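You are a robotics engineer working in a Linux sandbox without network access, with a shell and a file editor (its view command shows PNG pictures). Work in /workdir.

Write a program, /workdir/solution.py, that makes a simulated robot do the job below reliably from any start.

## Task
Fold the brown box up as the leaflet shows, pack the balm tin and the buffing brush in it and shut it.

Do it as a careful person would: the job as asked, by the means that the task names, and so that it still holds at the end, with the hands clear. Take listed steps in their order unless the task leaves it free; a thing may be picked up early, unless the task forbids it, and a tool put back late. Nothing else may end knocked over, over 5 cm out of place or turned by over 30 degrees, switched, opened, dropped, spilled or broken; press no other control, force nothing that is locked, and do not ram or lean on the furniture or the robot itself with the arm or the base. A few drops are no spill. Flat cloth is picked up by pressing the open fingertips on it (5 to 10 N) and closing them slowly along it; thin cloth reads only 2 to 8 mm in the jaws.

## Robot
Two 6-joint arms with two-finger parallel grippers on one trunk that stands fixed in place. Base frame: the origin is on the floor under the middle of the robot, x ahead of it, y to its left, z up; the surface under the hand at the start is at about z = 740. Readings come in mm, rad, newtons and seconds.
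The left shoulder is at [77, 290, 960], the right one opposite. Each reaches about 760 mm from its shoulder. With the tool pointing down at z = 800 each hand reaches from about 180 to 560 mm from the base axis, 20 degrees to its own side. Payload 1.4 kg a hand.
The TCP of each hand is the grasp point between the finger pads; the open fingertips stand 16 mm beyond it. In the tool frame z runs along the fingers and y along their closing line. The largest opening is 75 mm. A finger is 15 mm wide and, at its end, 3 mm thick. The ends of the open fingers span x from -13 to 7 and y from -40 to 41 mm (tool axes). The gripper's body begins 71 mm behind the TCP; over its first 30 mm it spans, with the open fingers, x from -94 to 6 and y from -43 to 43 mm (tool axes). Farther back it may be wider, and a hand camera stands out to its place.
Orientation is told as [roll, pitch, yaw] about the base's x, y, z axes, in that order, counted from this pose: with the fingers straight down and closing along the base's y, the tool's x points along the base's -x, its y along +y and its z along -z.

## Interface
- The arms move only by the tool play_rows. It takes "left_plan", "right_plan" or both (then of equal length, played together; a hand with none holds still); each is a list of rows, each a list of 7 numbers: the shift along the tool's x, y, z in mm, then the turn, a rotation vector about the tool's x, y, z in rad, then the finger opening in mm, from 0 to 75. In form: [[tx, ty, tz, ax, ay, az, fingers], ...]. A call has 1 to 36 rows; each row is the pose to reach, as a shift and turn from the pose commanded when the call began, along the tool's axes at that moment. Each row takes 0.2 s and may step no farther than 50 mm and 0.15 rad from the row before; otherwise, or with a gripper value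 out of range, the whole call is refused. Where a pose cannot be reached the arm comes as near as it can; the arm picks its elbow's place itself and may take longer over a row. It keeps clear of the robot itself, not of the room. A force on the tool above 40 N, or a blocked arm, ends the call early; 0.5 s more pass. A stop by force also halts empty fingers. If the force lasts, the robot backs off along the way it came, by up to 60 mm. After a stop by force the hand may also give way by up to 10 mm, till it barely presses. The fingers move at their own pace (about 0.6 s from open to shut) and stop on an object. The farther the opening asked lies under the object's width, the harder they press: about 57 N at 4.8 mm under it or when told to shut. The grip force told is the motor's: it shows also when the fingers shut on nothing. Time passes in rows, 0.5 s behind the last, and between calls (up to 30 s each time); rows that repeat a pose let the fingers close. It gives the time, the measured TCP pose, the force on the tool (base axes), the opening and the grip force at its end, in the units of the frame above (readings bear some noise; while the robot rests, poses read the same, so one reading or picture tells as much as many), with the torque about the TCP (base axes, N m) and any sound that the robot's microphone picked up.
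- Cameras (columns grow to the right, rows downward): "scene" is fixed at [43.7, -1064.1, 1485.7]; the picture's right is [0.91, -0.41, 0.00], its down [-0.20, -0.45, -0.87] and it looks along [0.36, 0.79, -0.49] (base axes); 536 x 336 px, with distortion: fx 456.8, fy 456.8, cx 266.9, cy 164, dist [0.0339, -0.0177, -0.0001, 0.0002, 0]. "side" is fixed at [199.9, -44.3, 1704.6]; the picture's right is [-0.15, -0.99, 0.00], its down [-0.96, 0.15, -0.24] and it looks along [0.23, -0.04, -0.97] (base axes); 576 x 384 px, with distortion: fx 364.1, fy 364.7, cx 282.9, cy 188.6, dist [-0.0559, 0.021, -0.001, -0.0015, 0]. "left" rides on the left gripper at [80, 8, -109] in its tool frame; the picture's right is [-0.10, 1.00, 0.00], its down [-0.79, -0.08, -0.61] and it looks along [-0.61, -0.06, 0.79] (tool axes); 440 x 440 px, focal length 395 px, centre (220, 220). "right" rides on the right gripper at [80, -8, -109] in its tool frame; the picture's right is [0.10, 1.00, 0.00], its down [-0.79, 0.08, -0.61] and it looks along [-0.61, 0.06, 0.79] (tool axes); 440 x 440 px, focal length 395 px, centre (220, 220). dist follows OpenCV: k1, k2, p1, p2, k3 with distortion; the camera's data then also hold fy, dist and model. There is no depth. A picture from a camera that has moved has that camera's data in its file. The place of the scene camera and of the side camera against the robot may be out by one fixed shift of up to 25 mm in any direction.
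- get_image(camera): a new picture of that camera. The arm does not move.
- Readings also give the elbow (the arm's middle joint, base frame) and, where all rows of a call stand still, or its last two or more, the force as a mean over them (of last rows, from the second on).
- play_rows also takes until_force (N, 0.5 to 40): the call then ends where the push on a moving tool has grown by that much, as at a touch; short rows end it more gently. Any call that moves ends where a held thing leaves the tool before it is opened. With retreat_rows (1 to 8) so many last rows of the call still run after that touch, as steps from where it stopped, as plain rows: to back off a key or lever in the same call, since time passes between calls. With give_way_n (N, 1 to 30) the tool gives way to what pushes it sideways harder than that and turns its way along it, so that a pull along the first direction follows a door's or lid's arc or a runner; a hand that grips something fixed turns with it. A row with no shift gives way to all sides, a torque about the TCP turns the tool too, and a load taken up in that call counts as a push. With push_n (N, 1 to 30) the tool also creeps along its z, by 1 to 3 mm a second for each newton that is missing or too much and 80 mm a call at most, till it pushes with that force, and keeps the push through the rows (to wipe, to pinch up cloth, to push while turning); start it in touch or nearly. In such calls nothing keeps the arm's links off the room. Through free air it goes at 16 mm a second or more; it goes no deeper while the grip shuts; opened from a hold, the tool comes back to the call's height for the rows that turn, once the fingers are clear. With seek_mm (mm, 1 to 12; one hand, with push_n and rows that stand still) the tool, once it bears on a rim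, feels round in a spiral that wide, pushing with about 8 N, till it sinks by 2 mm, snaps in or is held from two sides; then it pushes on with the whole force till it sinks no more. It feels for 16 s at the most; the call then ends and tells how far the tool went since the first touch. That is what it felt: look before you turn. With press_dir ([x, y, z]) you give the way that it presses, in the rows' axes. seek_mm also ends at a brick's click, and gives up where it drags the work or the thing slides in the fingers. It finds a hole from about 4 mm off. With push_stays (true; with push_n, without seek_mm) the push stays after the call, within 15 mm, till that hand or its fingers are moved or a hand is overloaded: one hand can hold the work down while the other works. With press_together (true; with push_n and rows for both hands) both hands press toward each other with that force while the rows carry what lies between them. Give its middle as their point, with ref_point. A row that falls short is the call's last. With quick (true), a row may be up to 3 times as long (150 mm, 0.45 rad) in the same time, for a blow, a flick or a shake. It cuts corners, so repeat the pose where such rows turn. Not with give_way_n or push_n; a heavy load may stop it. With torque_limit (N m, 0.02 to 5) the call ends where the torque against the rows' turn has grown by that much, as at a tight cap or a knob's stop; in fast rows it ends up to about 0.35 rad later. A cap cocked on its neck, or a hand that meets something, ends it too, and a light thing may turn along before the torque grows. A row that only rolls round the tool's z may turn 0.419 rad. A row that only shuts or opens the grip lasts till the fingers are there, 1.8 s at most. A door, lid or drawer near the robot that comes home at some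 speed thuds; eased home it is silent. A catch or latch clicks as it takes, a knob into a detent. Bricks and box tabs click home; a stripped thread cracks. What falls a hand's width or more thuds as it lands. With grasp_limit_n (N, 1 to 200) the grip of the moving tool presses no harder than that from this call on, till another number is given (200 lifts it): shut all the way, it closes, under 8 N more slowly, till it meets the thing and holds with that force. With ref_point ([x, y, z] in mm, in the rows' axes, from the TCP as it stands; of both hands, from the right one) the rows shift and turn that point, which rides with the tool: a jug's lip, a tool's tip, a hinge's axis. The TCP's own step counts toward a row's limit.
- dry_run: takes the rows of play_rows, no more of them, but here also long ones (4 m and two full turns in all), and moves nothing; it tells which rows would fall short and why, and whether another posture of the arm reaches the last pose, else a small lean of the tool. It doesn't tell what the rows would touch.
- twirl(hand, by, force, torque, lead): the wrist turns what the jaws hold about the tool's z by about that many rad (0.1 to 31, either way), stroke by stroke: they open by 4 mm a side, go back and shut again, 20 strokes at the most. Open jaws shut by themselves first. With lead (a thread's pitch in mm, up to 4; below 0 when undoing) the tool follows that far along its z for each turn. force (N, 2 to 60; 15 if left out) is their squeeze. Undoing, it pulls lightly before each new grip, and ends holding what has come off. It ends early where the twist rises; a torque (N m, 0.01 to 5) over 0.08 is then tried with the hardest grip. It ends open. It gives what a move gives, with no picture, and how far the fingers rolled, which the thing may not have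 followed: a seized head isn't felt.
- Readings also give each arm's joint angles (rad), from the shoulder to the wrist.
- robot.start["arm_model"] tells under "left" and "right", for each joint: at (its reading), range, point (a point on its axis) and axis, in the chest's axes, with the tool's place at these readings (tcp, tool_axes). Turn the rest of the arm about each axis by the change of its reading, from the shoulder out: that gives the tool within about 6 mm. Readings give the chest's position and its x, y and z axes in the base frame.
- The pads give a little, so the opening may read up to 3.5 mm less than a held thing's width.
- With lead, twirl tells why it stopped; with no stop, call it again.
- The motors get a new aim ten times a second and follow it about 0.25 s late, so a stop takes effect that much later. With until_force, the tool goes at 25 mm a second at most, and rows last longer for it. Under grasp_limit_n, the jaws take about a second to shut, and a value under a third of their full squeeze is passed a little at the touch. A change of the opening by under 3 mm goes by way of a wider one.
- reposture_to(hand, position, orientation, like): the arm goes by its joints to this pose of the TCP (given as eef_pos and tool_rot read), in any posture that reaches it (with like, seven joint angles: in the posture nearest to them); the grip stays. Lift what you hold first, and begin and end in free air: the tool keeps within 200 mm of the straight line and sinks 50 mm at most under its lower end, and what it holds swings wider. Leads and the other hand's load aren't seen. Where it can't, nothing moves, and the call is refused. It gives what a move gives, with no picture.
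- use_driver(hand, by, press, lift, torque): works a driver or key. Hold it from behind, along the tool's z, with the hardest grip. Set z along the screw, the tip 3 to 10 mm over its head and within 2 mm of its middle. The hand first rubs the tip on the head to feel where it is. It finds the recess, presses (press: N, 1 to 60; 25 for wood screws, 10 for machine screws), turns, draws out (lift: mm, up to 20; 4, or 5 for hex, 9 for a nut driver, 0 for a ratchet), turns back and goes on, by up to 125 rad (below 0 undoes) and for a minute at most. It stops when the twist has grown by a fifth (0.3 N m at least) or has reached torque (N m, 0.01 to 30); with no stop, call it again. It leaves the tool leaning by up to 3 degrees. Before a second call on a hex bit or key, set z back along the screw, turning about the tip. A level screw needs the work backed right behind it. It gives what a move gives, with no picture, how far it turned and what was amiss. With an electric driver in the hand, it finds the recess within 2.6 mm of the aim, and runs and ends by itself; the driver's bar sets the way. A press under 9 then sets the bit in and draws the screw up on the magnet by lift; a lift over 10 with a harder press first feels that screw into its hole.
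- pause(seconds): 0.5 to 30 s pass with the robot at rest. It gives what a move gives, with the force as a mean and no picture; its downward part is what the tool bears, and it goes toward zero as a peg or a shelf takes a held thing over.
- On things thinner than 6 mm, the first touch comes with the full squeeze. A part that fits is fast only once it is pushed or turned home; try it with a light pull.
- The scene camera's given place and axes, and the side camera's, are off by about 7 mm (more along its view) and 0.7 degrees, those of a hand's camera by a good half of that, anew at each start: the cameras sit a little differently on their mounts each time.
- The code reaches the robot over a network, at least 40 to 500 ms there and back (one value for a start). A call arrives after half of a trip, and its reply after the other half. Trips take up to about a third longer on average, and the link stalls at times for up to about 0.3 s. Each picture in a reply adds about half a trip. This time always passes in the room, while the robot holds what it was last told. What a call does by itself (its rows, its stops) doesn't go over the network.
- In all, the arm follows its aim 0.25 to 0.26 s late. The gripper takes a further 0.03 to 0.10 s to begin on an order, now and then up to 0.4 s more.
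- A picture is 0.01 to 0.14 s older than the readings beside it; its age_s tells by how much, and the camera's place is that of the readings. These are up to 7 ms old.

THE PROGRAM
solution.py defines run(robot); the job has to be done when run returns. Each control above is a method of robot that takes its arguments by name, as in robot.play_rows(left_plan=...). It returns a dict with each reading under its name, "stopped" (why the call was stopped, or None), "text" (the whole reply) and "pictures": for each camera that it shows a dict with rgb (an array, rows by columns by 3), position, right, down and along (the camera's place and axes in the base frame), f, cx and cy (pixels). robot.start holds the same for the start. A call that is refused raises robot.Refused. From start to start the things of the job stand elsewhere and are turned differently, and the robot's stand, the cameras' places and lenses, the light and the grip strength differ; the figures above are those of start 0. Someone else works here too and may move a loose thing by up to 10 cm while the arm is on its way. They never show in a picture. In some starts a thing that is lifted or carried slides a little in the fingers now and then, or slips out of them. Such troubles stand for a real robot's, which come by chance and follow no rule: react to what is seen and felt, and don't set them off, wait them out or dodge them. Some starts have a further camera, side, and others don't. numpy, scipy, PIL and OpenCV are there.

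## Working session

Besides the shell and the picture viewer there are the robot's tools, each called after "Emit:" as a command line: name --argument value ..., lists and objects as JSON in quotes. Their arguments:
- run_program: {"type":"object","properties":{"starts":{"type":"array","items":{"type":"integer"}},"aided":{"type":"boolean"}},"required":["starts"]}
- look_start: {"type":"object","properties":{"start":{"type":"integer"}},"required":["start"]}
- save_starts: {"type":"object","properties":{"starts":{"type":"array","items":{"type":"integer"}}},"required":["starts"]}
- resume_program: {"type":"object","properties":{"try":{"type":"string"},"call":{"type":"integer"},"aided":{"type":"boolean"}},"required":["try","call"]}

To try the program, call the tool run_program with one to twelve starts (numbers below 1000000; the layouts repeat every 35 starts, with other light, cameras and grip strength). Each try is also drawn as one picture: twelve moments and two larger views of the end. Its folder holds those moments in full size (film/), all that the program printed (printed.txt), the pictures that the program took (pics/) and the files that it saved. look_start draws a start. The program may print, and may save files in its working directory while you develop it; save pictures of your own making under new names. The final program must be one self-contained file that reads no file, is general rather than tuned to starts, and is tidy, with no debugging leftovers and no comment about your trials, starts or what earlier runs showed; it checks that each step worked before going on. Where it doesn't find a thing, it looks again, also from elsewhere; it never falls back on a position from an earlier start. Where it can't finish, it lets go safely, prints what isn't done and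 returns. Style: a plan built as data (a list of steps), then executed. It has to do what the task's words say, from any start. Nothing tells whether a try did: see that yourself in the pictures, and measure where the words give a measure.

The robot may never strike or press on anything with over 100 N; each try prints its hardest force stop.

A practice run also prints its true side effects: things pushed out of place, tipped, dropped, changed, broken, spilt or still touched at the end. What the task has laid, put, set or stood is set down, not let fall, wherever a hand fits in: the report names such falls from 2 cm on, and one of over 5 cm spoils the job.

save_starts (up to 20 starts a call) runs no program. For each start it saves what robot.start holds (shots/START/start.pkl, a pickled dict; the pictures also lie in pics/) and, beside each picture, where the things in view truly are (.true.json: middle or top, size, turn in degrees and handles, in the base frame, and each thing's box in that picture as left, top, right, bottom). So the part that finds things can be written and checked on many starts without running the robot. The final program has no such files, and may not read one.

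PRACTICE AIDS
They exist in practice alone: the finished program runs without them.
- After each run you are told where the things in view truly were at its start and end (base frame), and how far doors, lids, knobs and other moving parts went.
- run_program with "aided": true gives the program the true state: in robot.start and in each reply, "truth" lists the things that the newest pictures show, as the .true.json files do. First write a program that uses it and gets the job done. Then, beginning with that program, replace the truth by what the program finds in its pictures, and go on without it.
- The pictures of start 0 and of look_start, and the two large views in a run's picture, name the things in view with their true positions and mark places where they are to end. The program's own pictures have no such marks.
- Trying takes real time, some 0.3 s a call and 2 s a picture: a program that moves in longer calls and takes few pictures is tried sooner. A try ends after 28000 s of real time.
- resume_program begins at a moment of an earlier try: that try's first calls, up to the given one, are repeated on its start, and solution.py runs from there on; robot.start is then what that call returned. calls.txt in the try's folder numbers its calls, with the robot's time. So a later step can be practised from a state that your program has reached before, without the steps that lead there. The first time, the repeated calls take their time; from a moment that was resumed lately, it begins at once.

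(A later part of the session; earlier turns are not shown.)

```bash
cd /workdir && wc -l src/*.py dev/x.py dev/f1.py dev/sim.py && cat tools/mk.sh && cat dev/f1.py && cat dev/x.py
```

```text
    94 src/a_math.py
   155 src/b_kin.py
   175 src/c_box.py
   229 src/d_arm.py
   232 src/e_moves.py
    57 src/f_room.py
   193 src/g_plan.py
   442 src/h_vision.py
   140 src/i1_work.py
   230 src/i2_look.py
   255 src/i3_job.py
   338 src/j_steps.py
   128 dev/x.py
     3 dev/f1.py
    58 dev/sim.py
  2729 total
#!/bin/bash
cd /workdir; cat src/*.py dev/x.py dev/resume.py dev/$1.py > solution.py; python3 -c "import ast;ast.parse(open('solution.py').read())"
def main(j,L,R):
    j.survey()
    for title,chains in PLAN: j.complete(chains)
import pickle, builtins, traceback, time, inspect, zlib, base64
np.set_printoptions(precision=2,suppress=True,linewidth=200)
_LOG=[]
def print(*a): _LOG.append(re.sub(r' \(the readings.*|: the force on the tool passed its limit|stopped in |\(\w+ hand\)','',' '.join(str(x) for x in a)))
TN={n:'brown box '+{'flap':'lid flap','right wing':'right lid wing','left wing':'left lid wing'}.get(n,n) for n in PANELS if n!='base' and 'tab' not in n}
ORDER=['right side','left side','right front ear','left front ear','right back ear','left back ear','front wall','wall top','inner wall','back wall','lid','right wing','left wing','flap']
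ITEMS={'tin':'balm tin','brush':'buffing brush'}
def known(*a): return Box((0,0,0),dict(zip(ORDER,a)))
def show(box): return f'{box.place[:2].round(0)} {round(np.degrees(wrap(box.place[2])))} '+' '.join(str(round(box.angles[n]))+(' |' if i in(1,5,8,10) else '') for i,n in enumerate(ORDER))
def _traced(cls):
    old=cls.run
    def run(self,job,arm,*a):
        print(self.title.replace('the ','').replace(' off table',''),arm.name[0].upper(),'%.1f/%.1f'%(_C[0].score,_C[0].value) if _C else ''); return old(self,job,arm,*a)
    cls.run=run
_C=[]
for _c in Step.__subclasses__(): _traced(_c)
_bc=best_choices
def best_choices(teams,room,places,tries=2):
    r=_bc(teams,room,places,tries)
    if tries==8: _C[:]=[r[0]] if not _C or _C[0].value<r[0].value or getattr(_C[0],'t',0)!=len(_LOG) else _C; _C[0].t=len(_LOG)
    return r
_fl=Routes.first_leg
def _first_leg(s,goal):
    h,m,p=_fl(s,goal); print('slide',h.name,getattr(m,'name','press')+str(getattr(m,'slope','') or ''),'to',p[-1,:2].round(0),round(np.degrees(wrap(p[-1,2]))),'goal',s.places[goal,:2].round(0),round(np.degrees(wrap(s.places[goal,2]))),'cost',round(s.costs[goal]),'of',len(s.places)); return h,m,p
Routes.first_leg=_first_leg
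_sa=Job.set_aside
def _set_aside(s,item,arm,grasp,place): print('set the',item.name,arm.name,item.place[:2].round(),'to',place[:2].round()); _sa(s,item,arm,grasp,place)
Job.set_aside=_set_aside
class Counting:
    def __init__(s,robot): s.robot=robot; s.start=robot.start; s.Refused=robot.Refused; s.n=0; s.shots=[]; s.truth={t['name']:t for t in robot.start.get('truth',[])}; s.last=robot.start; s.fresh=set(s.truth); s.tape=[]; s.job=None
    def __getattr__(s,k):
        def f(**a):
            r=getattr(s.robot,k)(**a); s.n+=1
            if k!='get_image': s.last=r; s.fresh=set()
            T={t['name']:t for t in r.get('truth',[])}; s.truth.update(T); s.fresh|=set(T)
            if k=='get_image': s.shots.append((a['camera'],s.n,{q:v for q,v in s.last.items() if q not in('pictures','truth','arm_model')},r.get('truth')))
            else:
                b=s.truth.get('brown box'); fr=inspect.currentframe().f_back; who=[]
                while fr and len(who)<9: who.append(fr.f_code.co_name); fr=fr.f_back
                s.tape.append(dict(n=s.n,k=k,a={q:(len(v) if 'plan' in q else v) for q,v in a.items()},r={q:v for q,v in r.items() if q not in('pictures','truth','arm_model')},who=[w for w in who if w not in('call','play','follow','main','complete','<module>','_split_play')],
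                    box=b and (b['centre'],b['yaw'],b.get('tilt',0),{n:s.truth[t]['now'] for n,t in TN.items() if t in s.truth}),items={n:s.truth[t]['centre'] for n,t in ITEMS.items() if t in s.truth},log=len(_LOG)))
            return r
        return f
_play=Arm.play
SPLIT=[0]
def _split_play(s,rows,carrying=False,**o):
    rows=subdivided(s.aim,rows,46.); n=SPLIT[0] or 999
    for i in range(0,len(rows),n):
        try: _play(s,rows[i:i+n],carrying,**o)
        finally:
            if getattr(s.link.robot,'tape',None) and isinstance(s.link.robot.tape,list): s.link.robot.tape[-1]['aim']=rows[i:i+n][-1]
Arm.play=_split_play
RESUME={}
def restore(j):
    k=min(RESUME,key=lambda t:abs(t-j.link.reply['time'])); S=pickle.loads(zlib.decompress(base64.b64decode(RESUME[k]))); j.tag=S['tag']
    for h,a in j.arms.items(): a.cal=S['cal'][h]; a.mount=S['mount'][h]
    j.scene_twist=S['twist']; j.off=S['off']; j.bench=Room(*S['room']); j.mapped=True; j.box=Box(*S['box'][1:]); j.link.clicks=S['clicks']; j.parked=S['parked']
    for n,(_,p,k) in S['items'].items(): j.items[n].place,j.items[n].packed=p,k
    if j.link.robot.truth: j.set_box(j.true_box())
    print('resumed',j.tag,show(j.box))
Link.calls=property(lambda s:s.robot.n)
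class X(Job):
    FIX=True
    def __init__(s,robot): super().__init__(robot); s.t0=time.process_time(); s.off=0*UP; s.records=[]
    def true_box(s):
        r=s.link.robot; T=r.truth; b=s.box.bent({n:T[k]['now'] for n,k in TN.items() if k in r.fresh})
        return b.at(vec(*T['brown box']['centre'][:2],np.radians(T['brown box']['yaw']))+s.off) if 'brown box' in r.fresh else b
    def errors(s,small=False):
        t=s.true_box(); d=t.to_own(s.box.origin)[:2]; dy=np.degrees(wrap(s.box.place[2]-t.place[2])); e={n:round(s.box.angles[n]-t.angles[n]) for n in ORDER if abs(s.box.angles[n]-t.angles[n])>4.5}
        o=f'd{d.round().astype(int)}{dy:+.0f}' if norm(d)>2.5 or abs(dy)>1.3 else ''
        if e and not small: o+=' '+' '.join(f'{"".join(w[0] for w in n.split())}{v:+d}' for n,v in e.items())
        T=s.link.robot.truth
        if T.get('brown box',{}).get('tilt'): o+=f' tilt{T["brown box"]["tilt"]}'
        for n,k in ITEMS.items():
            it=s.items[n]
            if k in s.link.robot.fresh and not small and (it.place is None or norm(it.place[:2]-s.off[:2]-T[k]['centre'][:2])>8): o+=f' {n} {None if it.place is None else (it.place[:2]-T[k]["centre"][:2]).round()}'
        return t,o,norm(d)>8 or abs(dy)>4 or any(abs(v)>12 for v in e.values())
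    def survey(s):
        super().survey()
        if 'brown box' in s.link.robot.truth:
            b=s.link.robot.truth['brown box']; s.off=s.box.place-vec(*b['centre'][:2],np.radians(b['yaw'])); s.off[2]=wrap(s.off[2]); print('survey off',s.off*vec(1,1,57.3),s.errors()[1],'calls',s.link.calls)
    def record(s,kind,watched,f):
        rec=dict(kind=kind,watched=watched,box=s.box,items=copy.deepcopy(s.items),first=len(s.link.robot.shots),parked=set(s.parked),call=s.link.calls); s.records.append(rec)
        try: f()
        finally: rec.update(last=len(s.link.robot.shots),got=s.box,after=(s.link.calls,s.link.reply['time'],copy.deepcopy(_plain(s.items)),set(s.parked),s.link.clicks),true=s.true_box() if s.link.robot.truth else None)
    def look(s,watched=()):
        s.record('look',watched,lambda:Job.look(s,watched)); o=''
        if s.link.robot.truth:
            t,o,bad=s.errors()
            if bad and s.FIX: o+=' FIXED'; s.set_box(t)
        r=s.records[-1]; print(f' #{len(s.records)-1} c{s.link.calls}',show(s.box),'ck%d'%s.link.clicks if s.link.clicks else '','x%d'%((r['last']-r['first'])//2) if r['last']-r['first']>2 else '','!'+o if o else '')
    def glance(s,arm):
        s.record('glance',(),lambda:Job.glance(s,arm))
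        if s.link.robot.truth:
            t,o,bad=s.errors(True)
            if o: print(f'   glance #{len(s.records)-1}',o)
    def note(s,l,arm=None,*names):
        b=s.true_box(); o=f'{l} t{s.link.reply["time"]:.0f}'
        if arm: o+=f' tip {b.to_own(arm.now().tip).round(0)} F {(arm.force@b.axes).round(0)} g {arm.gap}'
        print(o,[round(b.angles[k]) for n in names for k in creases(n,0)],s.link.clicks)
def _plain(x):
    if isinstance(x,Box): return ('box',x.place,x.angles)
    if isinstance(x,Item): return ('item',x.place,x.packed)
    if isinstance(x,dict): return {k:_plain(v) for k,v in x.items()}
    if isinstance(x,list): return [_plain(v) for v in x]
    return x
def run(robot):
    j=X(Counting(robot)); j.store={}
    try: main(j,j.arms['left'],j.arms['right'])
    except Exception as e: print(repr(e),[(f.name,f.lineno) for f in traceback.extract_tb(e.__traceback__)],[l for l in j.link.reply['text'].split('\n') if 'short' in l]); builtins.print('ERR')
    j.store.update(tape=j.link.robot.tape,log=_LOG,shots=j.link.robot.shots,records=_plain(j.records),start={k:v for k,v in robot.start.items() if k!='pictures'},cal={h:a.cal for h,a in j.arms.items()},mount={h:a.mount for h,a in j.arms.items()},twist=j.scene_twist,off=j.off,room=j.bench and (j.bench.top,j.bench.low,j.bench.tall))
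    print('end t',j.link.reply['time'],'cpu',round(time.process_time()-j.t0))
    open('log.txt','w').write('\n'.join(_LOG)); pickle.dump(j.store,open('store.pkl','wb'))
def quick(j):
    """stored survey; the truth stands in for the pictures"""
    r=j.link.reply; k=min(RESUME,key=lambda t:abs(t-sum(r['left_eef_pos'])-3*sum(r['right_eef_pos']))); S=pickle.loads(zlib.decompress(base64.b64decode(RESUME[k])))
    for h,a in j.arms.items(): a.cal=S['cal'][h]; a.mount=S['mount'][h]
    j.scene_twist=S['twist']; j.off=S['off']; j.bench=Room(*S['room']); j.mapped=True; j.box=Box((0,0,0)); blind(j); j.glance(None); print('survey stored',S['tag'])
def blind(j):
    def glance(arm):
        T=j.link.robot.truth; b=Box(vec(*T['brown box']['centre'][:2],np.radians(T['brown box']['yaw']))+j.off,{n:T[k]['now'] for n,k in TN.items() if k in T})
        old=j.box; j.box=b if arm is None else old.at(b.place)
        for n,k in ITEMS.items():
            if k in T: j.items[n].place=vec(*T[k]['centre'][:2],np.radians(T[k]['yaw']))+j.off
    def look(watched=()):
        j.link.wait(.5); glance(None); j.box=j.box.relaxed(); print(f' c{j.link.calls}',show(j.box),'ck%d'%j.link.clicks if j.link.clicks else '')
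        j.records.append(dict(kind='look',call=j.link.calls-1,got=j.box,items=copy.deepcopy(j.items),parked=set(j.parked),after=(j.link.calls,j.link.reply['time'],copy.deepcopy(_plain(j.items)),set(j.parked),j.link.clicks)))
    j.glance=glance; j.look=look; j.glance_at=lambda arm,item:None; j.glance_at_box=lambda arm:glance(arm) if not j.carried else None
```

```bash
cd /workdir && cat src/i3_job.py
```

```text
# ---------------------------------------------------------------- at the box

class Job(Watcher):
    def follow(self, arm, ways, step=30., **options):
        arm.follow([way.on(self.box) for way in ways], step, **options)

    def approach(self, arm, way):
        """Goes to a waypoint just before the box, and sees from there that the box is where it was."""
        self.travel(arm, way.on(self.box))
        self.glance(arm)

    def approach_holding(self, arm, way, holding):
        """As approach, while the other hand holds the card down."""
        self.bring_both(arm, way, holding.moved(HOVER * UP))
        self.other(arm).land(holding.on(self.box), HOLD_FORCE)
        self.glance(arm)

    def close_in(self, arm, grip):
        """From before a panel's edge, grips it."""
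        _, near, astride = grip.open_ways(self.box)
        self.follow(arm, [near.back(6)], step=8)
        arm.settle()
        arm.track([near.on(self.box), astride.on(self.box)], step=6, most=5)
        self.follow(arm, grip.closing_ways(self.box))
        if abs(arm.gap - CARD) > 2.1:
            raise Trouble(f'the fingers missed the {grip.name}')

    def bend(self, arm, grip, angle):
        now = grip.lowest(self.box)
        self.follow(arm, [grip.way(self.box, a) for a in np.linspace(now, angle, int(abs(angle - now) / 6) + 2)])
        self.box = self.box.bent(creases(grip.name, angle))

    def let_go(self, arm, grip):
        arm.grip(30)
        self.follow(arm, [grip.way(self.box, gap=30., off=40)], step=12)
        arm.settle()

    # ------------------------------------------------------------ carrying the items

    def picking(self, arm, item, grasp):
        """The score and the turn of the best way to pick an item up. A block turns into line as the fingers shut."""
        turns = np.arange(0, 360, 15) if item.round else vec(0, 12, -12, 24, -24, 34, -34)
        places = item.place + np.outer(np.radians(turns), UP)
        scores = self.reaching(arm, item, grasp, places)
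        best = np.argmax(scores - (0 if item.round else .008 * abs(turns)))
        return scores[best], np.radians(turns[best])

    def reaching(self, arm, item, grasp, places):
        """How well a hand gets to its grasp of an item that lies at these places."""
        moves = Moves(arm, [Move(None, [grasp.moved(CARRY_HEIGHT * UP), grasp])])
        centres, radii = grasp.balls(arm.name)
        card = cKDTree(self.box.to_world(self.cloud())).query(on_places(places, centres), distance_upper_bound=60)[0]
        return np.minimum(moves.rate(self.room(without=item), places)[0][:, 0], (card - radii).min(1) / 12)

    def pick_up(self, arm, item, grasp):
        item.place = item.place + UP * self.picking(arm, item, grasp)[1]
        self.travel(arm, grasp.moved(CARRY_HEIGHT * UP).on(item))
        self.glance_at(arm, item)
        arm.follow([grasp.moved(45 * UP).on(item)], step=15)
        arm.hover(grasp.moved(32 * UP).on(item))
        arm.follow([grasp.on(item)], step=8)
        arm.grip(0)
        if abs(arm.gap - item.size[1]) > 6:
            raise Trouble(f'the fingers missed the {item.name}')
        self.carried = arm, item, grasp, item.place
        item.place = None
        arm.follow([grasp.moved(CARRY_HEIGHT * UP, 0.).on(item.at(self.carried[3]))], step=15, carrying=True)

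    def carry_to(self, place):
        arm, item, grasp, _ = self.carried
        above = grasp.moved((CARRY_HEIGHT + CARD) * UP, 0.).on(item.at(place))
        self.travel(arm, above, (item.cloud() - grasp.tip) @ grasp.axes + TIP, carrying=True)

    def set_down(self, place, floor=0.):
        arm, item, grasp, _ = self.carried
        down = grasp.moved(floor * UP, 0.).on(item.at(place))
        arm.hover(down.moved(50 * UP), carrying=True)
        arm.follow([down.moved(8 * UP), down.moved(-UP, force=-3 * UP)], step=6, carrying=True)
        if arm.now().tip[2] > down.tip[2] + 14:
            raise Trouble(f'the {item.name} does not get down')
        item.place, self.carried = place, None
        arm.grip(item.size[1] + 14)
        arm.rise(CARRY_HEIGHT)

    def recover(self):
        """Puts back what a hand still carries, and takes both hands clear."""
        if self.carried:
            arm, item, _, origin = self.carried
            try:
                if abs(arm.gap - item.size[1]) < 10:
                    arm.aim_gap = 0.
                    arm.rise(max(TABLE + CARRY_HEIGHT + 10 - arm.now().tip[2], 1))
                    self.carry_to(origin)
                    self.set_down(origin)
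            except Trouble as trouble:
                print(f'While putting the {item.name} back, {trouble}.')
            self.carried = None
        self.free_hands()

    def setting_aside(self):
        """The action that takes the nearest item far from where the hands work best; None if none is in the way."""
        depth = self.bench.on_top(CELLS)
        roomy = CELLS[depth >= min(150, depth.max())]
        middle = roomy[np.argmin(norm(roomy - (400, 0)))]
        card = cKDTree(self.box.to_world(self.box.cloud())[:, :2])
        places = grid(np.arange(200, 760, 30), np.arange(-600, 601, 30), np.radians(np.arange(0, 360, 30))).reshape(-1, 3)
        for item in sorted(self.loose_items(), key=lambda item: norm(item.place[:2] - middle)):
            room, rims = self.room(without=item), on_places(places, item.outline())
            free = places[(room.on_top(rims).min(1) > 25) & (room.clearance(rims, 0) > 30)
                          & (card.query(rims[..., :2])[0].min(1) > 45)
                          & (norm(places[:, :2] - middle) > norm(item.place[:2] - middle) + 60)]
            options = []
            for arm, (grasp, tilt) in itertools.product(self.arms.values(), grasps(item)):
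                score = self.picking(arm, item, grasp)[0]
                if score > ENOUGH and len(free):
                    scores = np.minimum(self.reaching(arm, item, grasp, free), score)
                    merits = np.minimum(norm(free[:, :2] - middle), 400) / 400 + .2 * scores - .002 * tilt
                    best = np.argmax(merits * (scores > 2 * ENOUGH))
                    options += [(merits[best], arm, grasp, free[best])] * int(scores[best] > 2 * ENOUGH)
            if options:
                return functools.partial(self.set_aside, item, *max(options, key=lambda option: option[0])[1:])
        return None

    def set_aside(self, item, arm, grasp, place):
        self.park(self.other(arm))
        self.pick_up(arm, item, grasp)
        self.carry_to(place)
        self.set_down(place)

    # ------------------------------------------------------------ bringing the box within reach

    def handles(self):
        """The grips by which the box can be slid: the arm, its move with the box in hand, and the moves that take it."""
        for name, arm in itertools.product(SIDES, self.arms.values()):
            if self.box.bend(name) < LIFTED:
                continue
            upright = self.box if self.box.bend(name) > 70 else self.box.bent({name: 90})
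            cloud = self.cloud(without=[name])
            for pitch in (0, 22, -22, 42, -42):
                grips = edge_grips(self.box, name, [pitch], [0])
                for alike in grips[:len(grips) // 2], grips[len(grips) // 2:]:
                    keys = alike[0].open_ways(upright)[::2]
                    takes = clear_moves(arm.name, [Move(grip, grip.open_ways(self.box)[::2] + keys, grip.cost)
                                                   for grip in alike], cloud)
                    if takes:
                        yield arm, Move(alike[0], keys), takes

    def footholds(self, room):
        """As handles, for fingers that press on the card and drag it along."""
        for arm in self.arms.values():
            moves = holding_moves(self, arm, BASE_SPOTS[:3] + LID_SPOTS[:1], [self.box])
            moves = [Move(move.how, move.keys, move.cost + 1, move.feet) for move in moves]
            scores = Moves(arm, moves).rate(room, self.box.place[None])[0][0] if moves else np.zeros(0)
            for number in self.dice.permutation(np.flatnonzero(scores > .6))[:6]:
                yield arm, moves[number], [moves[number]]

    def destination(self, routes, room, chains):
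        """Of the places that the box can be slid to, a near one that suits a next step, and those after it."""
        spots = np.flatnonzero(np.isfinite(routes.costs) & (routes.fit > min(8, routes.fit.max() - 10)))
        spots = self.dice.permutation(spots[spots != routes.start])[:2400]
        spots = spots[np.argsort(routes.costs[spots])]
        steps = [step for chain in chains for step in chain]
        teams = {step: step.teams(self) for step in steps}
        merits = np.full(len(spots), -np.inf)
        for first in (chain[0] for chain in chains):
            for part in np.array_split(np.arange(len(spots)), len(spots) // 150 + 1):
                choices = best_choices(teams[first], room, routes.places[spots[part]])
                merits[part] = [choice.value if choice.score > 1.5 * ENOUGH else -np.inf for choice in choices]
                if (merits > .75).sum() > 60:
                    break
            if np.isfinite(merits).any():
                break
        else:
            return None
        merits -= routes.costs[spots] / 4000
        few = np.argsort(-merits)[:80]
        for step in steps:
            if step is not first:
                merits[few] += [.4 * max(choice.value, 0)
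                                for choice in best_choices(teams[step], room, routes.places[spots[few]])]
        return spots[few[np.argmax(merits[few])]]

    def sliding(self, chains, dragging=False):
        """The action that slides the box, with one hold, towards a place that suits the steps; None if there is none."""
        room = self.room()
        routes = Routes(room, self.box, [*self.handles(), *(self.footholds(room) if dragging else ())])
        goal = self.destination(routes, room, chains)
        if goal is None:
            return None
        arm, hold, places = routes.first_leg(goal)
        return functools.partial(self.slide if isinstance(hold, Grip) else self.drag, arm, hold, places)

    def drag(self, arm, way, places):
        self.park(self.other(arm))
        self.approach(arm, way.moved(HOVER * UP))
        arm.land(way.on(self.box), DRAG_FORCE)
        pull = DRAG_FORCE * (.45 * unit((places[-1] - places[0]) * vec(1, 1, 0)) - .5 * UP)
        arm.follow([way.on(self.box.at(place)).moved(force=pull) for place in places[1:]], step=10,
                   **arm.downward(DRAG_FORCE))
        self.set_box(self.box.at(self.box.place + (arm.now().tip - way.on(self.box).tip) * vec(1, 1, 0)))
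        arm.rise(HOVER)

    def slide(self, arm, grip, places):
        self.park(self.other(arm))
        self.approach(arm, grip.open_ways(self.box)[0])
        self.close_in(arm, grip)
        resting = self.box.bend(grip.name)
        if resting <= 70:
            self.bend(arm, grip, 90)
        way = grip.way(self.box)
        places[0] = self.box.place
        arm.follow([way.on(self.box.at(place)) for place in places], step=16, carrying=True)
        self.set_box(self.box.at(places[-1]))
        self.let_go(arm, grip)
        self.box = self.box.bent({grip.name: max(resting, rest_after(85))})

    # ------------------------------------------------------------ working through the plan

    def complete(self, chains):
        """Does the chains of steps, each in its own order, and looks after every action."""
        tries, shifts = collections.Counter(), 0
        while True:
            pending = [steps for steps in ([step for step in chain if not step.done(self)] for chain in chains)
                       if steps]
            if not pending:
                return
            options = [(best_choices(chain[0].teams(self), self.room(), self.box.place[None], 8)[0], chain[0])
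                       for chain in pending]
            choice, step = max(options, key=lambda option: option[0].value)
            shift = None
            if choice.score <= ENOUGH:
                shift = self.sliding(pending) or self.setting_aside() or self.sliding(pending, dragging=True)
            elif choice.value < step.picky and shifts < 2:
                shift = self.sliding(pending)
            shifts = shifts + 1 if shift else 0
            tries[step] += not shift
            if tries[step] > step.tries or shifts > 10:
                raise Trouble(f'it did not manage to {step.title}')
            if not shift and choice.score <= 0:
                raise Trouble(f'there is no place on the table from which to {step.title}')
            try:
                shift() if shift else self.perform(step, choice)
                self.failures = 0
            except Trouble as trouble:
                self.failures += 1
                print(f'While about to {step.title}: {trouble}.')
                self.recover()
            self.look([name for name in SIDES if 0 < self.box.bend(name) <= 70] if shift else step.watched)

    def perform(self, step, choice):
        self.park(self.other(choice.arm))
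        step.run(self, choice.arm, choice.move.how, *(aid.how for aid in choice.aids))
        self.busy.clear()
```

```bash
cd /workdir && export OMP_NUM_THREADS=1 OPENBLAS_NUM_THREADS=1 && cat src/j_steps.py
```

```text
# ---------------------------------------------------------------- the steps

LIFTED = 17.        # degrees: from here on a finger fits under a panel
EARS_SPLAY = -13.   # degrees: the blank bends the ears outwards when their side is folded far over
SETTING_TIME = 8.   # seconds that a crease needs to take its set
BASE_SPOTS = ((0, 0), (50, 35), (-50, 35), (50, -30), (-50, -30), (0, 45))
LID_SPOTS = ((0, 180), (55, 220), (-55, 220))


def holding_moves(job, arm, spots, boxes):
    """Moves that hold the card down on one of the spots, clear of the box in all these shapes."""
    moves = [Move(way, [way, way.moved(HOVER * UP)], tilt * .003, [way.tip])
             for way, tilt in pressing_ways(spots, CARD)]
    return clear_moves(arm.name, moves, np.vstack([job.cloud(box) for box in boxes]), 4.)


class Step:
    """A step tells whether it is done, lists the ways in which the hands can do it, and runs one of them."""

    title, watched = '', ()
    picky = .1      # a choice must be worth this much, or the box is moved first
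    tries = 7

    def teams(self, job):
        """After a failure, chance gets a say in which way is tried next."""
        teams = []
        for arm in job.arms.values():
            moves, *duties = self.moves(job, arm)
            for move in moves + [aid for aids, _ in sum(duties, []) for aid in aids]:
                move.cost += job.dice.uniform(0, .3 * job.failures)
            teams.append(Team(arm, job.other(arm), moves, *duties))
        return teams


class Lift(Step):
    picky = .3
    tries = 14

    def __init__(self, name, least=LIFTED):
        self.name, self.least = name, least
        self.title, self.watched = f'lift the {name} off the table', tuple(creases(name, 0))

    def done(self, job):
        return job.box.bend(self.name) >= self.least

    def moves(self, job, arm):
        moves = []
        for pitch, flip, along in itertools.product(PITCHES, FLIPS, (0, 20, -20)):
            pinch = Pinch(self.name, pitch, flip, along)
            start, end = pinch.start(0), pinch.rolled(25, pinch.top)
            keys = [start.moved(35 * UP), start, end.moved(gap=60), end.moved(40 * UP, 75)]
            moves.append(Move(pinch, keys, abs(pitch) * .014 + abs(along) * .002,
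                              [start.tip + side * 38 * pinch.out for side in (-1, 1)]))
        return clear_moves(arm.name, moves, job.cloud(without=[self.name]), 0.),

    def run(self, job, arm, pinch):
        begun_at = max(job.box.bend(self.name), 0.)
        start = pinch.start(begun_at)
        job.approach(arm, start.moved(35 * UP))
        arm.land(start.on(job.box), HOLD_FORCE)
        arm.grip(0, 2, grasp_limit_n=12, **arm.downward(HOLD_FORCE))
        c, s = cos_sin(begun_at)
        anchor = arm.gap - pinch.length * c - 1.5 * s
        if anchor < 7:
            raise Trouble(f'the finger missed the edge of the {self.name}')
        slack = start.tip - pinch.way(anchor, arm.gap, -2.6, 0).tip
        job.follow(arm, [pinch.rolled(anchor, angle, begun_at).moved(slack, force=-10 * UP - 2 * pinch.out)
                         for angle in np.arange(begun_at + 2.5, pinch.top + 1, 2.5)],
                   grasp_limit_n=18 if begun_at < 8 else 12, **arm.downward(HOLD_FORCE + 2))
        if arm.gap > pinch.length - 3:
            job.link.wait(SETTING_TIME / 2)
        arm.grip(min(arm.gap + 20, 75.), grasp_limit_n=200)
        arm.rise(40)
        job.box = job.box.bent(creases(self.name, 22))


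class Fold(Step):
    """Bends a panel well past upright, so that it springs back to about upright."""

    def __init__(self, name, top, least):
        self.name, self.top, self.least = name, top, least
        self.ears = [ear for ear, panel in PANELS.items() if panel.parent == name and 'ear' in ear]
        self.title, self.watched = f'fold the {name}', (name, *self.ears)

    def done(self, job):
        return job.box.bend(self.name) >= self.least

    def keys(self, box, grip):
        return (grip.open_ways(box)[::2] + [grip.way(box, a) for a in np.linspace(grip.lowest(box), self.top, 4)[1:]]
                + [grip.way(box, rest_after(self.top), 30., 40)])

    def moves(self, job, arm):
        panel = PANELS[self.name]
        moves = [Move(grip, self.keys(job.box, grip), grip.cost, [panel.hinge, panel.hinge - 80 * panel.outward])
                 for grip in edge_grips(job.box, self.name, PITCHES, (0, 18, -18))]
        return clear_moves(arm.name, moves, job.cloud(without=[self.name])),

    def run(self, job, arm, grip, holding=None):
        if holding:
            job.approach_holding(arm, grip.open_ways(job.box)[0], holding)
        else:
            job.approach(arm, grip.open_ways(job.box)[0])
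        job.close_in(arm, grip)
        job.bend(arm, grip, self.top)
        job.link.wait(SETTING_TIME)
        job.bend(arm, grip, rest_after(self.top))
        job.let_go(arm, grip)
        job.box = job.box.bent({ear: EARS_SPLAY for ear in self.ears if job.box.bend(ear) < 20})
        if holding:
            job.other(arm).rise(HOVER)


class FoldEar(Fold):
    def moves(self, job, arm):
        moves = []
        for pitch, flip in itertools.product((0, 14, -14), FLIPS):
            grip = EarGrip(job.box, self.name, pitch, flip)
            moves.append(Move(grip, self.keys(job.box, grip), abs(pitch) * .015))
        spots = BASE_SPOTS + LID_SPOTS + ((0, 95), (45, -100), (-45, -100))
        return moves, [(holding_moves(job, job.other(arm), spots, [job.box]), slice(None))]


class RollOver(Step):
    """One hand rolls the wall over and keeps it shut; the other holds the base, and then presses the tabs home."""

    title, watched = 'roll the front wall over', ('front wall', 'wall top', 'inner wall')
    picky = -.1
    ROLLED = {'front wall': 89, 'wall top': 85, 'inner wall': 95}

    def done(self, job):
        return job.box.bend('front wall') > 78 and job.box.bend('inner wall') > 155

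    def moves(self, job, arm):
        shapes = [job.box, job.box.bent({'front wall': 88, 'wall top': 60, 'inner wall': 40})]
        moves, presses = [], []
        for pitch, flip, along in itertools.product(PITCHES[:5], FLIPS, (0, 25, -25, 50, -50)):
            ways = roll_over_ways(job.box, pitch, flip, along)
            keys = [ways[0].moved(35 * UP), *ways[:-2:2], ways[-1], ways[-1].moved(60 * UP)]
            moves.append(Move(ways, keys, abs(pitch) * .008 + abs(along) * .002, [(0, -95)]))
        for tilt, flip, end, pitch in itertools.product((0, 12, -12), FLIPS, FLIPS, (0, 14, 28, 40)):
            way = on_front_wall(tilt, flip, 70 * end, pitch * end, 0.)
            presses.append(Move(way, [way, way.moved(30 * UP)], abs(tilt) * .01 + pitch * .004))
        return (clear_moves(arm.name, moves, job.cloud(without=['front wall', *FRONT_EARS]), 0.),
                [(holding_moves(job, job.other(arm), BASE_SPOTS, shapes), slice(None)), (presses, slice(-2, None))])

    def run(self, job, arm, ways, holding, pressing):
        helper = job.other(arm)
        job.approach_holding(arm, ways[0].moved(35 * UP), holding)
        job.follow(arm, [ways[0].moved(10 * UP)], step=10)
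        arm.settle()
        arm.track([ways[0].on(job.box)] * 2, 5)
        job.follow(arm, blended(ways[:-7]), step=6)
        arm.track([way.on(job.box) for way in ways[-8:-1]], 6, 8)
        if arm.now().tip[2] > TABLE + 30:
            raise Trouble('the fingers did not get down beside the wall')
        job.follow(arm, blended(ways[-2:]))
        arm.grip(0, 2)
        if arm.gap > 12:
            raise Trouble('the inner wall did not go down')
        arm.settle()
        arm.follow([arm.now().moved(gap=0., force=-6 * UP)] * 2, grasp_limit_n=12)
        shift = (arm.now().seen_from(job.box).tip[1] - DOUBLE_WALL) * job.box.axes[:, 1]
        job.box = job.box.bent(self.ROLLED).at(job.box.place + shift)
        helper.rise(HOVER)
        job.travel(helper, pressing.moved(30 * UP).on(job.box))
        ClickTabs.press(job, helper, pressing)
        arm.grip(40, grasp_limit_n=200)
        arm.rise(60)
        helper.rise(50)


class ClickTabs(Step):
    title, watched = 'press the tabs home', RollOver.watched

    def done(self, job):
        return job.link.clicks >= 2

    def moves(self, job, arm):
        moves = []
        for tilt, flip, along in itertools.product((0, 12, -12, 25, -25), FLIPS, (0, 8, -8)):
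            way = on_front_wall(tilt, flip, along)
            moves.append(Move(way, [way.moved(35 * UP), way], abs(tilt) * .012 + abs(along) * .01,
                              [(-60, -70), (60, -70)]))
        return moves,

    def run(self, job, arm, way):
        job.approach(arm, way.moved(35 * UP))
        self.press(job, arm, way)
        arm.rise(50)

    @staticmethod
    def press(job, arm, way):
        arm.land(way.on(job.box), 20)
        if job.link.clicks < 2:
            arm.grip(way.gap, 8, **arm.downward(30))


class RaiseLid(Step):
    """Creases the back wall by lifting the lid at a wing; a finger then fits under the lid."""

    title, watched = 'raise the lid and the back wall', ('back wall', 'lid')
    TOP = 70.

    def done(self, job):
        return job.box.bend('back wall') >= 22

    def shapes(self, box):
        return [box.bent({'back wall': angle, 'lid': box.bend('lid')})
                for angle in np.linspace(box.bend('back wall'), self.TOP, 13)]

    def moves(self, job, arm):
        shapes, moves = self.shapes(job.box), []
        for name, pitch, flip in itertools.product(WINGS, PITCHES, FLIPS):
            grip = Grip(job.box, name, pitch, flip)
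            if clear_moves(arm.name, [Move(grip, grip.open_ways(job.box))], job.cloud(without=[name])):
                keys = grip.open_ways(job.box)[::2] + [grip.way(box) for box in shapes[4::4]]
                moves.append(Move(grip, keys + [grip.way(shapes[7], gap=30., off=40)], 0., [(80, 200), (-80, 200)]))
        return moves, [(holding_moves(job, job.other(arm), BASE_SPOTS, shapes[::6]), slice(None))]

    def run(self, job, arm, grip, holding):
        job.approach_holding(arm, grip.open_ways(job.box)[0], holding)
        job.close_in(arm, grip)
        shapes = self.shapes(job.box)
        job.follow(arm, [grip.way(box) for box in shapes], step=12)
        job.link.wait(SETTING_TIME)
        rest = [box for box in shapes if box.bend('back wall') >= rest_after(self.TOP) - 4]
        job.follow(arm, [grip.way(box) for box in rest[::-1]], step=12)
        job.box = rest[0]
        job.let_go(arm, grip)
        job.other(arm).rise(HOVER)


class Pack(Step):
    def __init__(self, name):
        self.name, self.title = name, f'pack the {name}'

    def done(self, job):
        return job.items[self.name].packed

    @staticmethod
    def spots(job, item):
        """Places for the item in the box, with the room that it has there."""
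        if item.round:
            places = grid([-36, 36], [-20, -6, 8], np.radians(np.arange(0, 360, 30))).reshape(-1, 3)
        else:
            places = np.array([(x, y, np.radians(yaw + half)) for half in (0, 180) for x, y, yaw in (
                (44, 4, 90), (-44, 4, 90), (38, 4, 75), (-38, 4, 75), (38, 4, 105), (-38, 4, 105), (0, 37, 0))])
        cloud = job.cloud()
        others = cKDTree(cloud[cloud[:, 2] > 3 * CARD, :2])
        rooms = others.query(on_places(places, np.vstack([item.outline(), item.outline() / 2]))[..., :2])[0].min(1)
        return [(place, room) for place, room in zip(places, rooms) if room > 7]

    def moves(self, job, arm):
        item, moves = job.items[self.name], []
        spots = self.spots(job, item)
        for grasp, tilt in grasps(item):
            score = job.picking(arm, item, grasp)[0]
            for place, room in spots if score > 0 else ():
                down = grasp.on(item.at(place)).moved((CARD - TABLE) * UP, item.size[1] + 14)
                moves.append(Move((grasp, place), [down.moved(CARRY_HEIGHT * UP), down],
                                  tilt * .005 + max(15 - room, 0) * .02, limit=score))
        return clear_moves(arm.name, moves, job.cloud(), 3.),

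    def run(self, job, arm, how):
        item, (grasp, spot) = job.items[self.name], how
        job.pick_up(arm, item, grasp)
        job.carry_to(job.box.place_of(spot))
        job.glance_at_box(arm)
        job.set_down(job.box.place_of(spot), CARD)
        item.packed = True


class Shut(Step):
    """One hand holds the front wall down while the other brings the lid over; it then tucks the flap in."""

    title, watched = 'shut the lid', ('back wall', 'lid', 'flap')
    HELD, SHUT = {'back wall': 90, 'lid': LID_HELD}, {'back wall': 88, 'lid': 93, 'flap': 87}

    def done(self, job):
        lid = job.box.bend('back wall') + job.box.bend('lid')
        return lid > 175 and job.box.bend('flap') > 70

    def moves(self, job, arm):
        moves = []
        for pitch, flip, along, tilt in itertools.product(PITCHES[:5], FLIPS, (0, 25, -25), (32, 42)):
            ways = lid_raising_ways(job.box, across_box(pitch, flip, -tilt), along)
            moves.append(Move(ways, [ways[0].moved(50 * UP), ways[1], ways[3], ways[6], ways[-1]],
                              abs(pitch) * .008 + abs(along) * .004 + (tilt - 32) * .01, [(80, 180), (-80, 180)]))
        holds, tucks = [], []
        for tilt, (pitch, gap) in itertools.product((30, 40), ((0, 75.), (14, 0.), (-14, 0.), (28, 0.), (-28, 0.))):
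            way = on_front_wall(tilt, 1, 0, pitch, gap)
            holds.append(Move(way, [way, way.back(HOVER)], bool(pitch) * .1 + abs(pitch) * .005))
        for pitch, flip, along in itertools.product(PITCHES[:5], FLIPS, (0, 15, -15)):
            ways = tucking_ways(job.box, pitch, flip, along)
            tucks.append(Move(ways, [ways[0], ways[2], ways[5], ways[-1]], abs(pitch) * .008 + abs(along) * .004))
        return (clear_moves(arm.name, moves, job.cloud(without=['back wall'])),
                [(holds, slice(None)), (tucks, slice(-1, None))])

    def run(self, job, arm, ways, holding, tuck):
        helper = job.other(arm)
        job.bring_both(arm, ways[0].moved(50 * UP), holding.back(HOVER))
        job.glance(helper)
        helper.land(holding.on(job.box), 14)
        job.follow(arm, ways[:1], step=12)
        arm.settle()
        job.follow(arm, blended(ways), step=8)
        arm.track([ways[-1].on(job.box)] * 2, 4)
        job.box = job.box.bent(self.HELD)
        helper.unload()
        job.follow(helper, [holding.moved(12 * UP), holding.back(HOVER).moved(-20 * EY)], step=10)
        helper.settle()
        job.approach(helper, tuck[0])
        job.follow(helper, tuck[1:2], step=10)
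        helper.settle()
        helper.track([way.on(job.box) for way in tuck[1:-2]], 5, 14)
        job.follow(helper, blended(tuck[-3:]), step=4)
        helper.grip(tuck[-1].gap, 10, **helper.downward(10))
        job.link.wait(3 * SETTING_TIME)
        job.box = job.box.bent(self.SHUT)
        arm.unload()
        job.follow(arm, [ways[-1].moved(15 * EY), ways[-1].moved(vec(0, 30, 70))], step=10)
        arm.settle()
        helper.rise(70)


# The leaflet's order. Each stage holds chains of steps; the chains of one stage may be done in any order.
PLAN = [
    ('the sides are folded up', [[Lift(name), Fold(name, 150, 80)] for name in SIDES]),
    ('the ears are folded in',
     [[FoldEar(f'{side} front ear', 148, 72)] for side in ('right', 'left')]
     + [[FoldEar(f'{side} back ear', 160, 84)] for side in ('right', 'left')]),
    ('the front wall is rolled over', [[Lift('inner wall', 14), RollOver(), ClickTabs()]]),
    ('the lid\'s wings are folded up', [[Lift(name), Fold(name, 150, 82)] for name in WINGS]),
    ('the lid\'s flap is folded up', [[Lift('flap'), Fold('flap', 115, 58), RaiseLid()]]),
    ('the tin and the brush are packed', [[Pack('tin'), Pack('brush')]]),
    ('the lid is shut', [[Shut()]])]
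```

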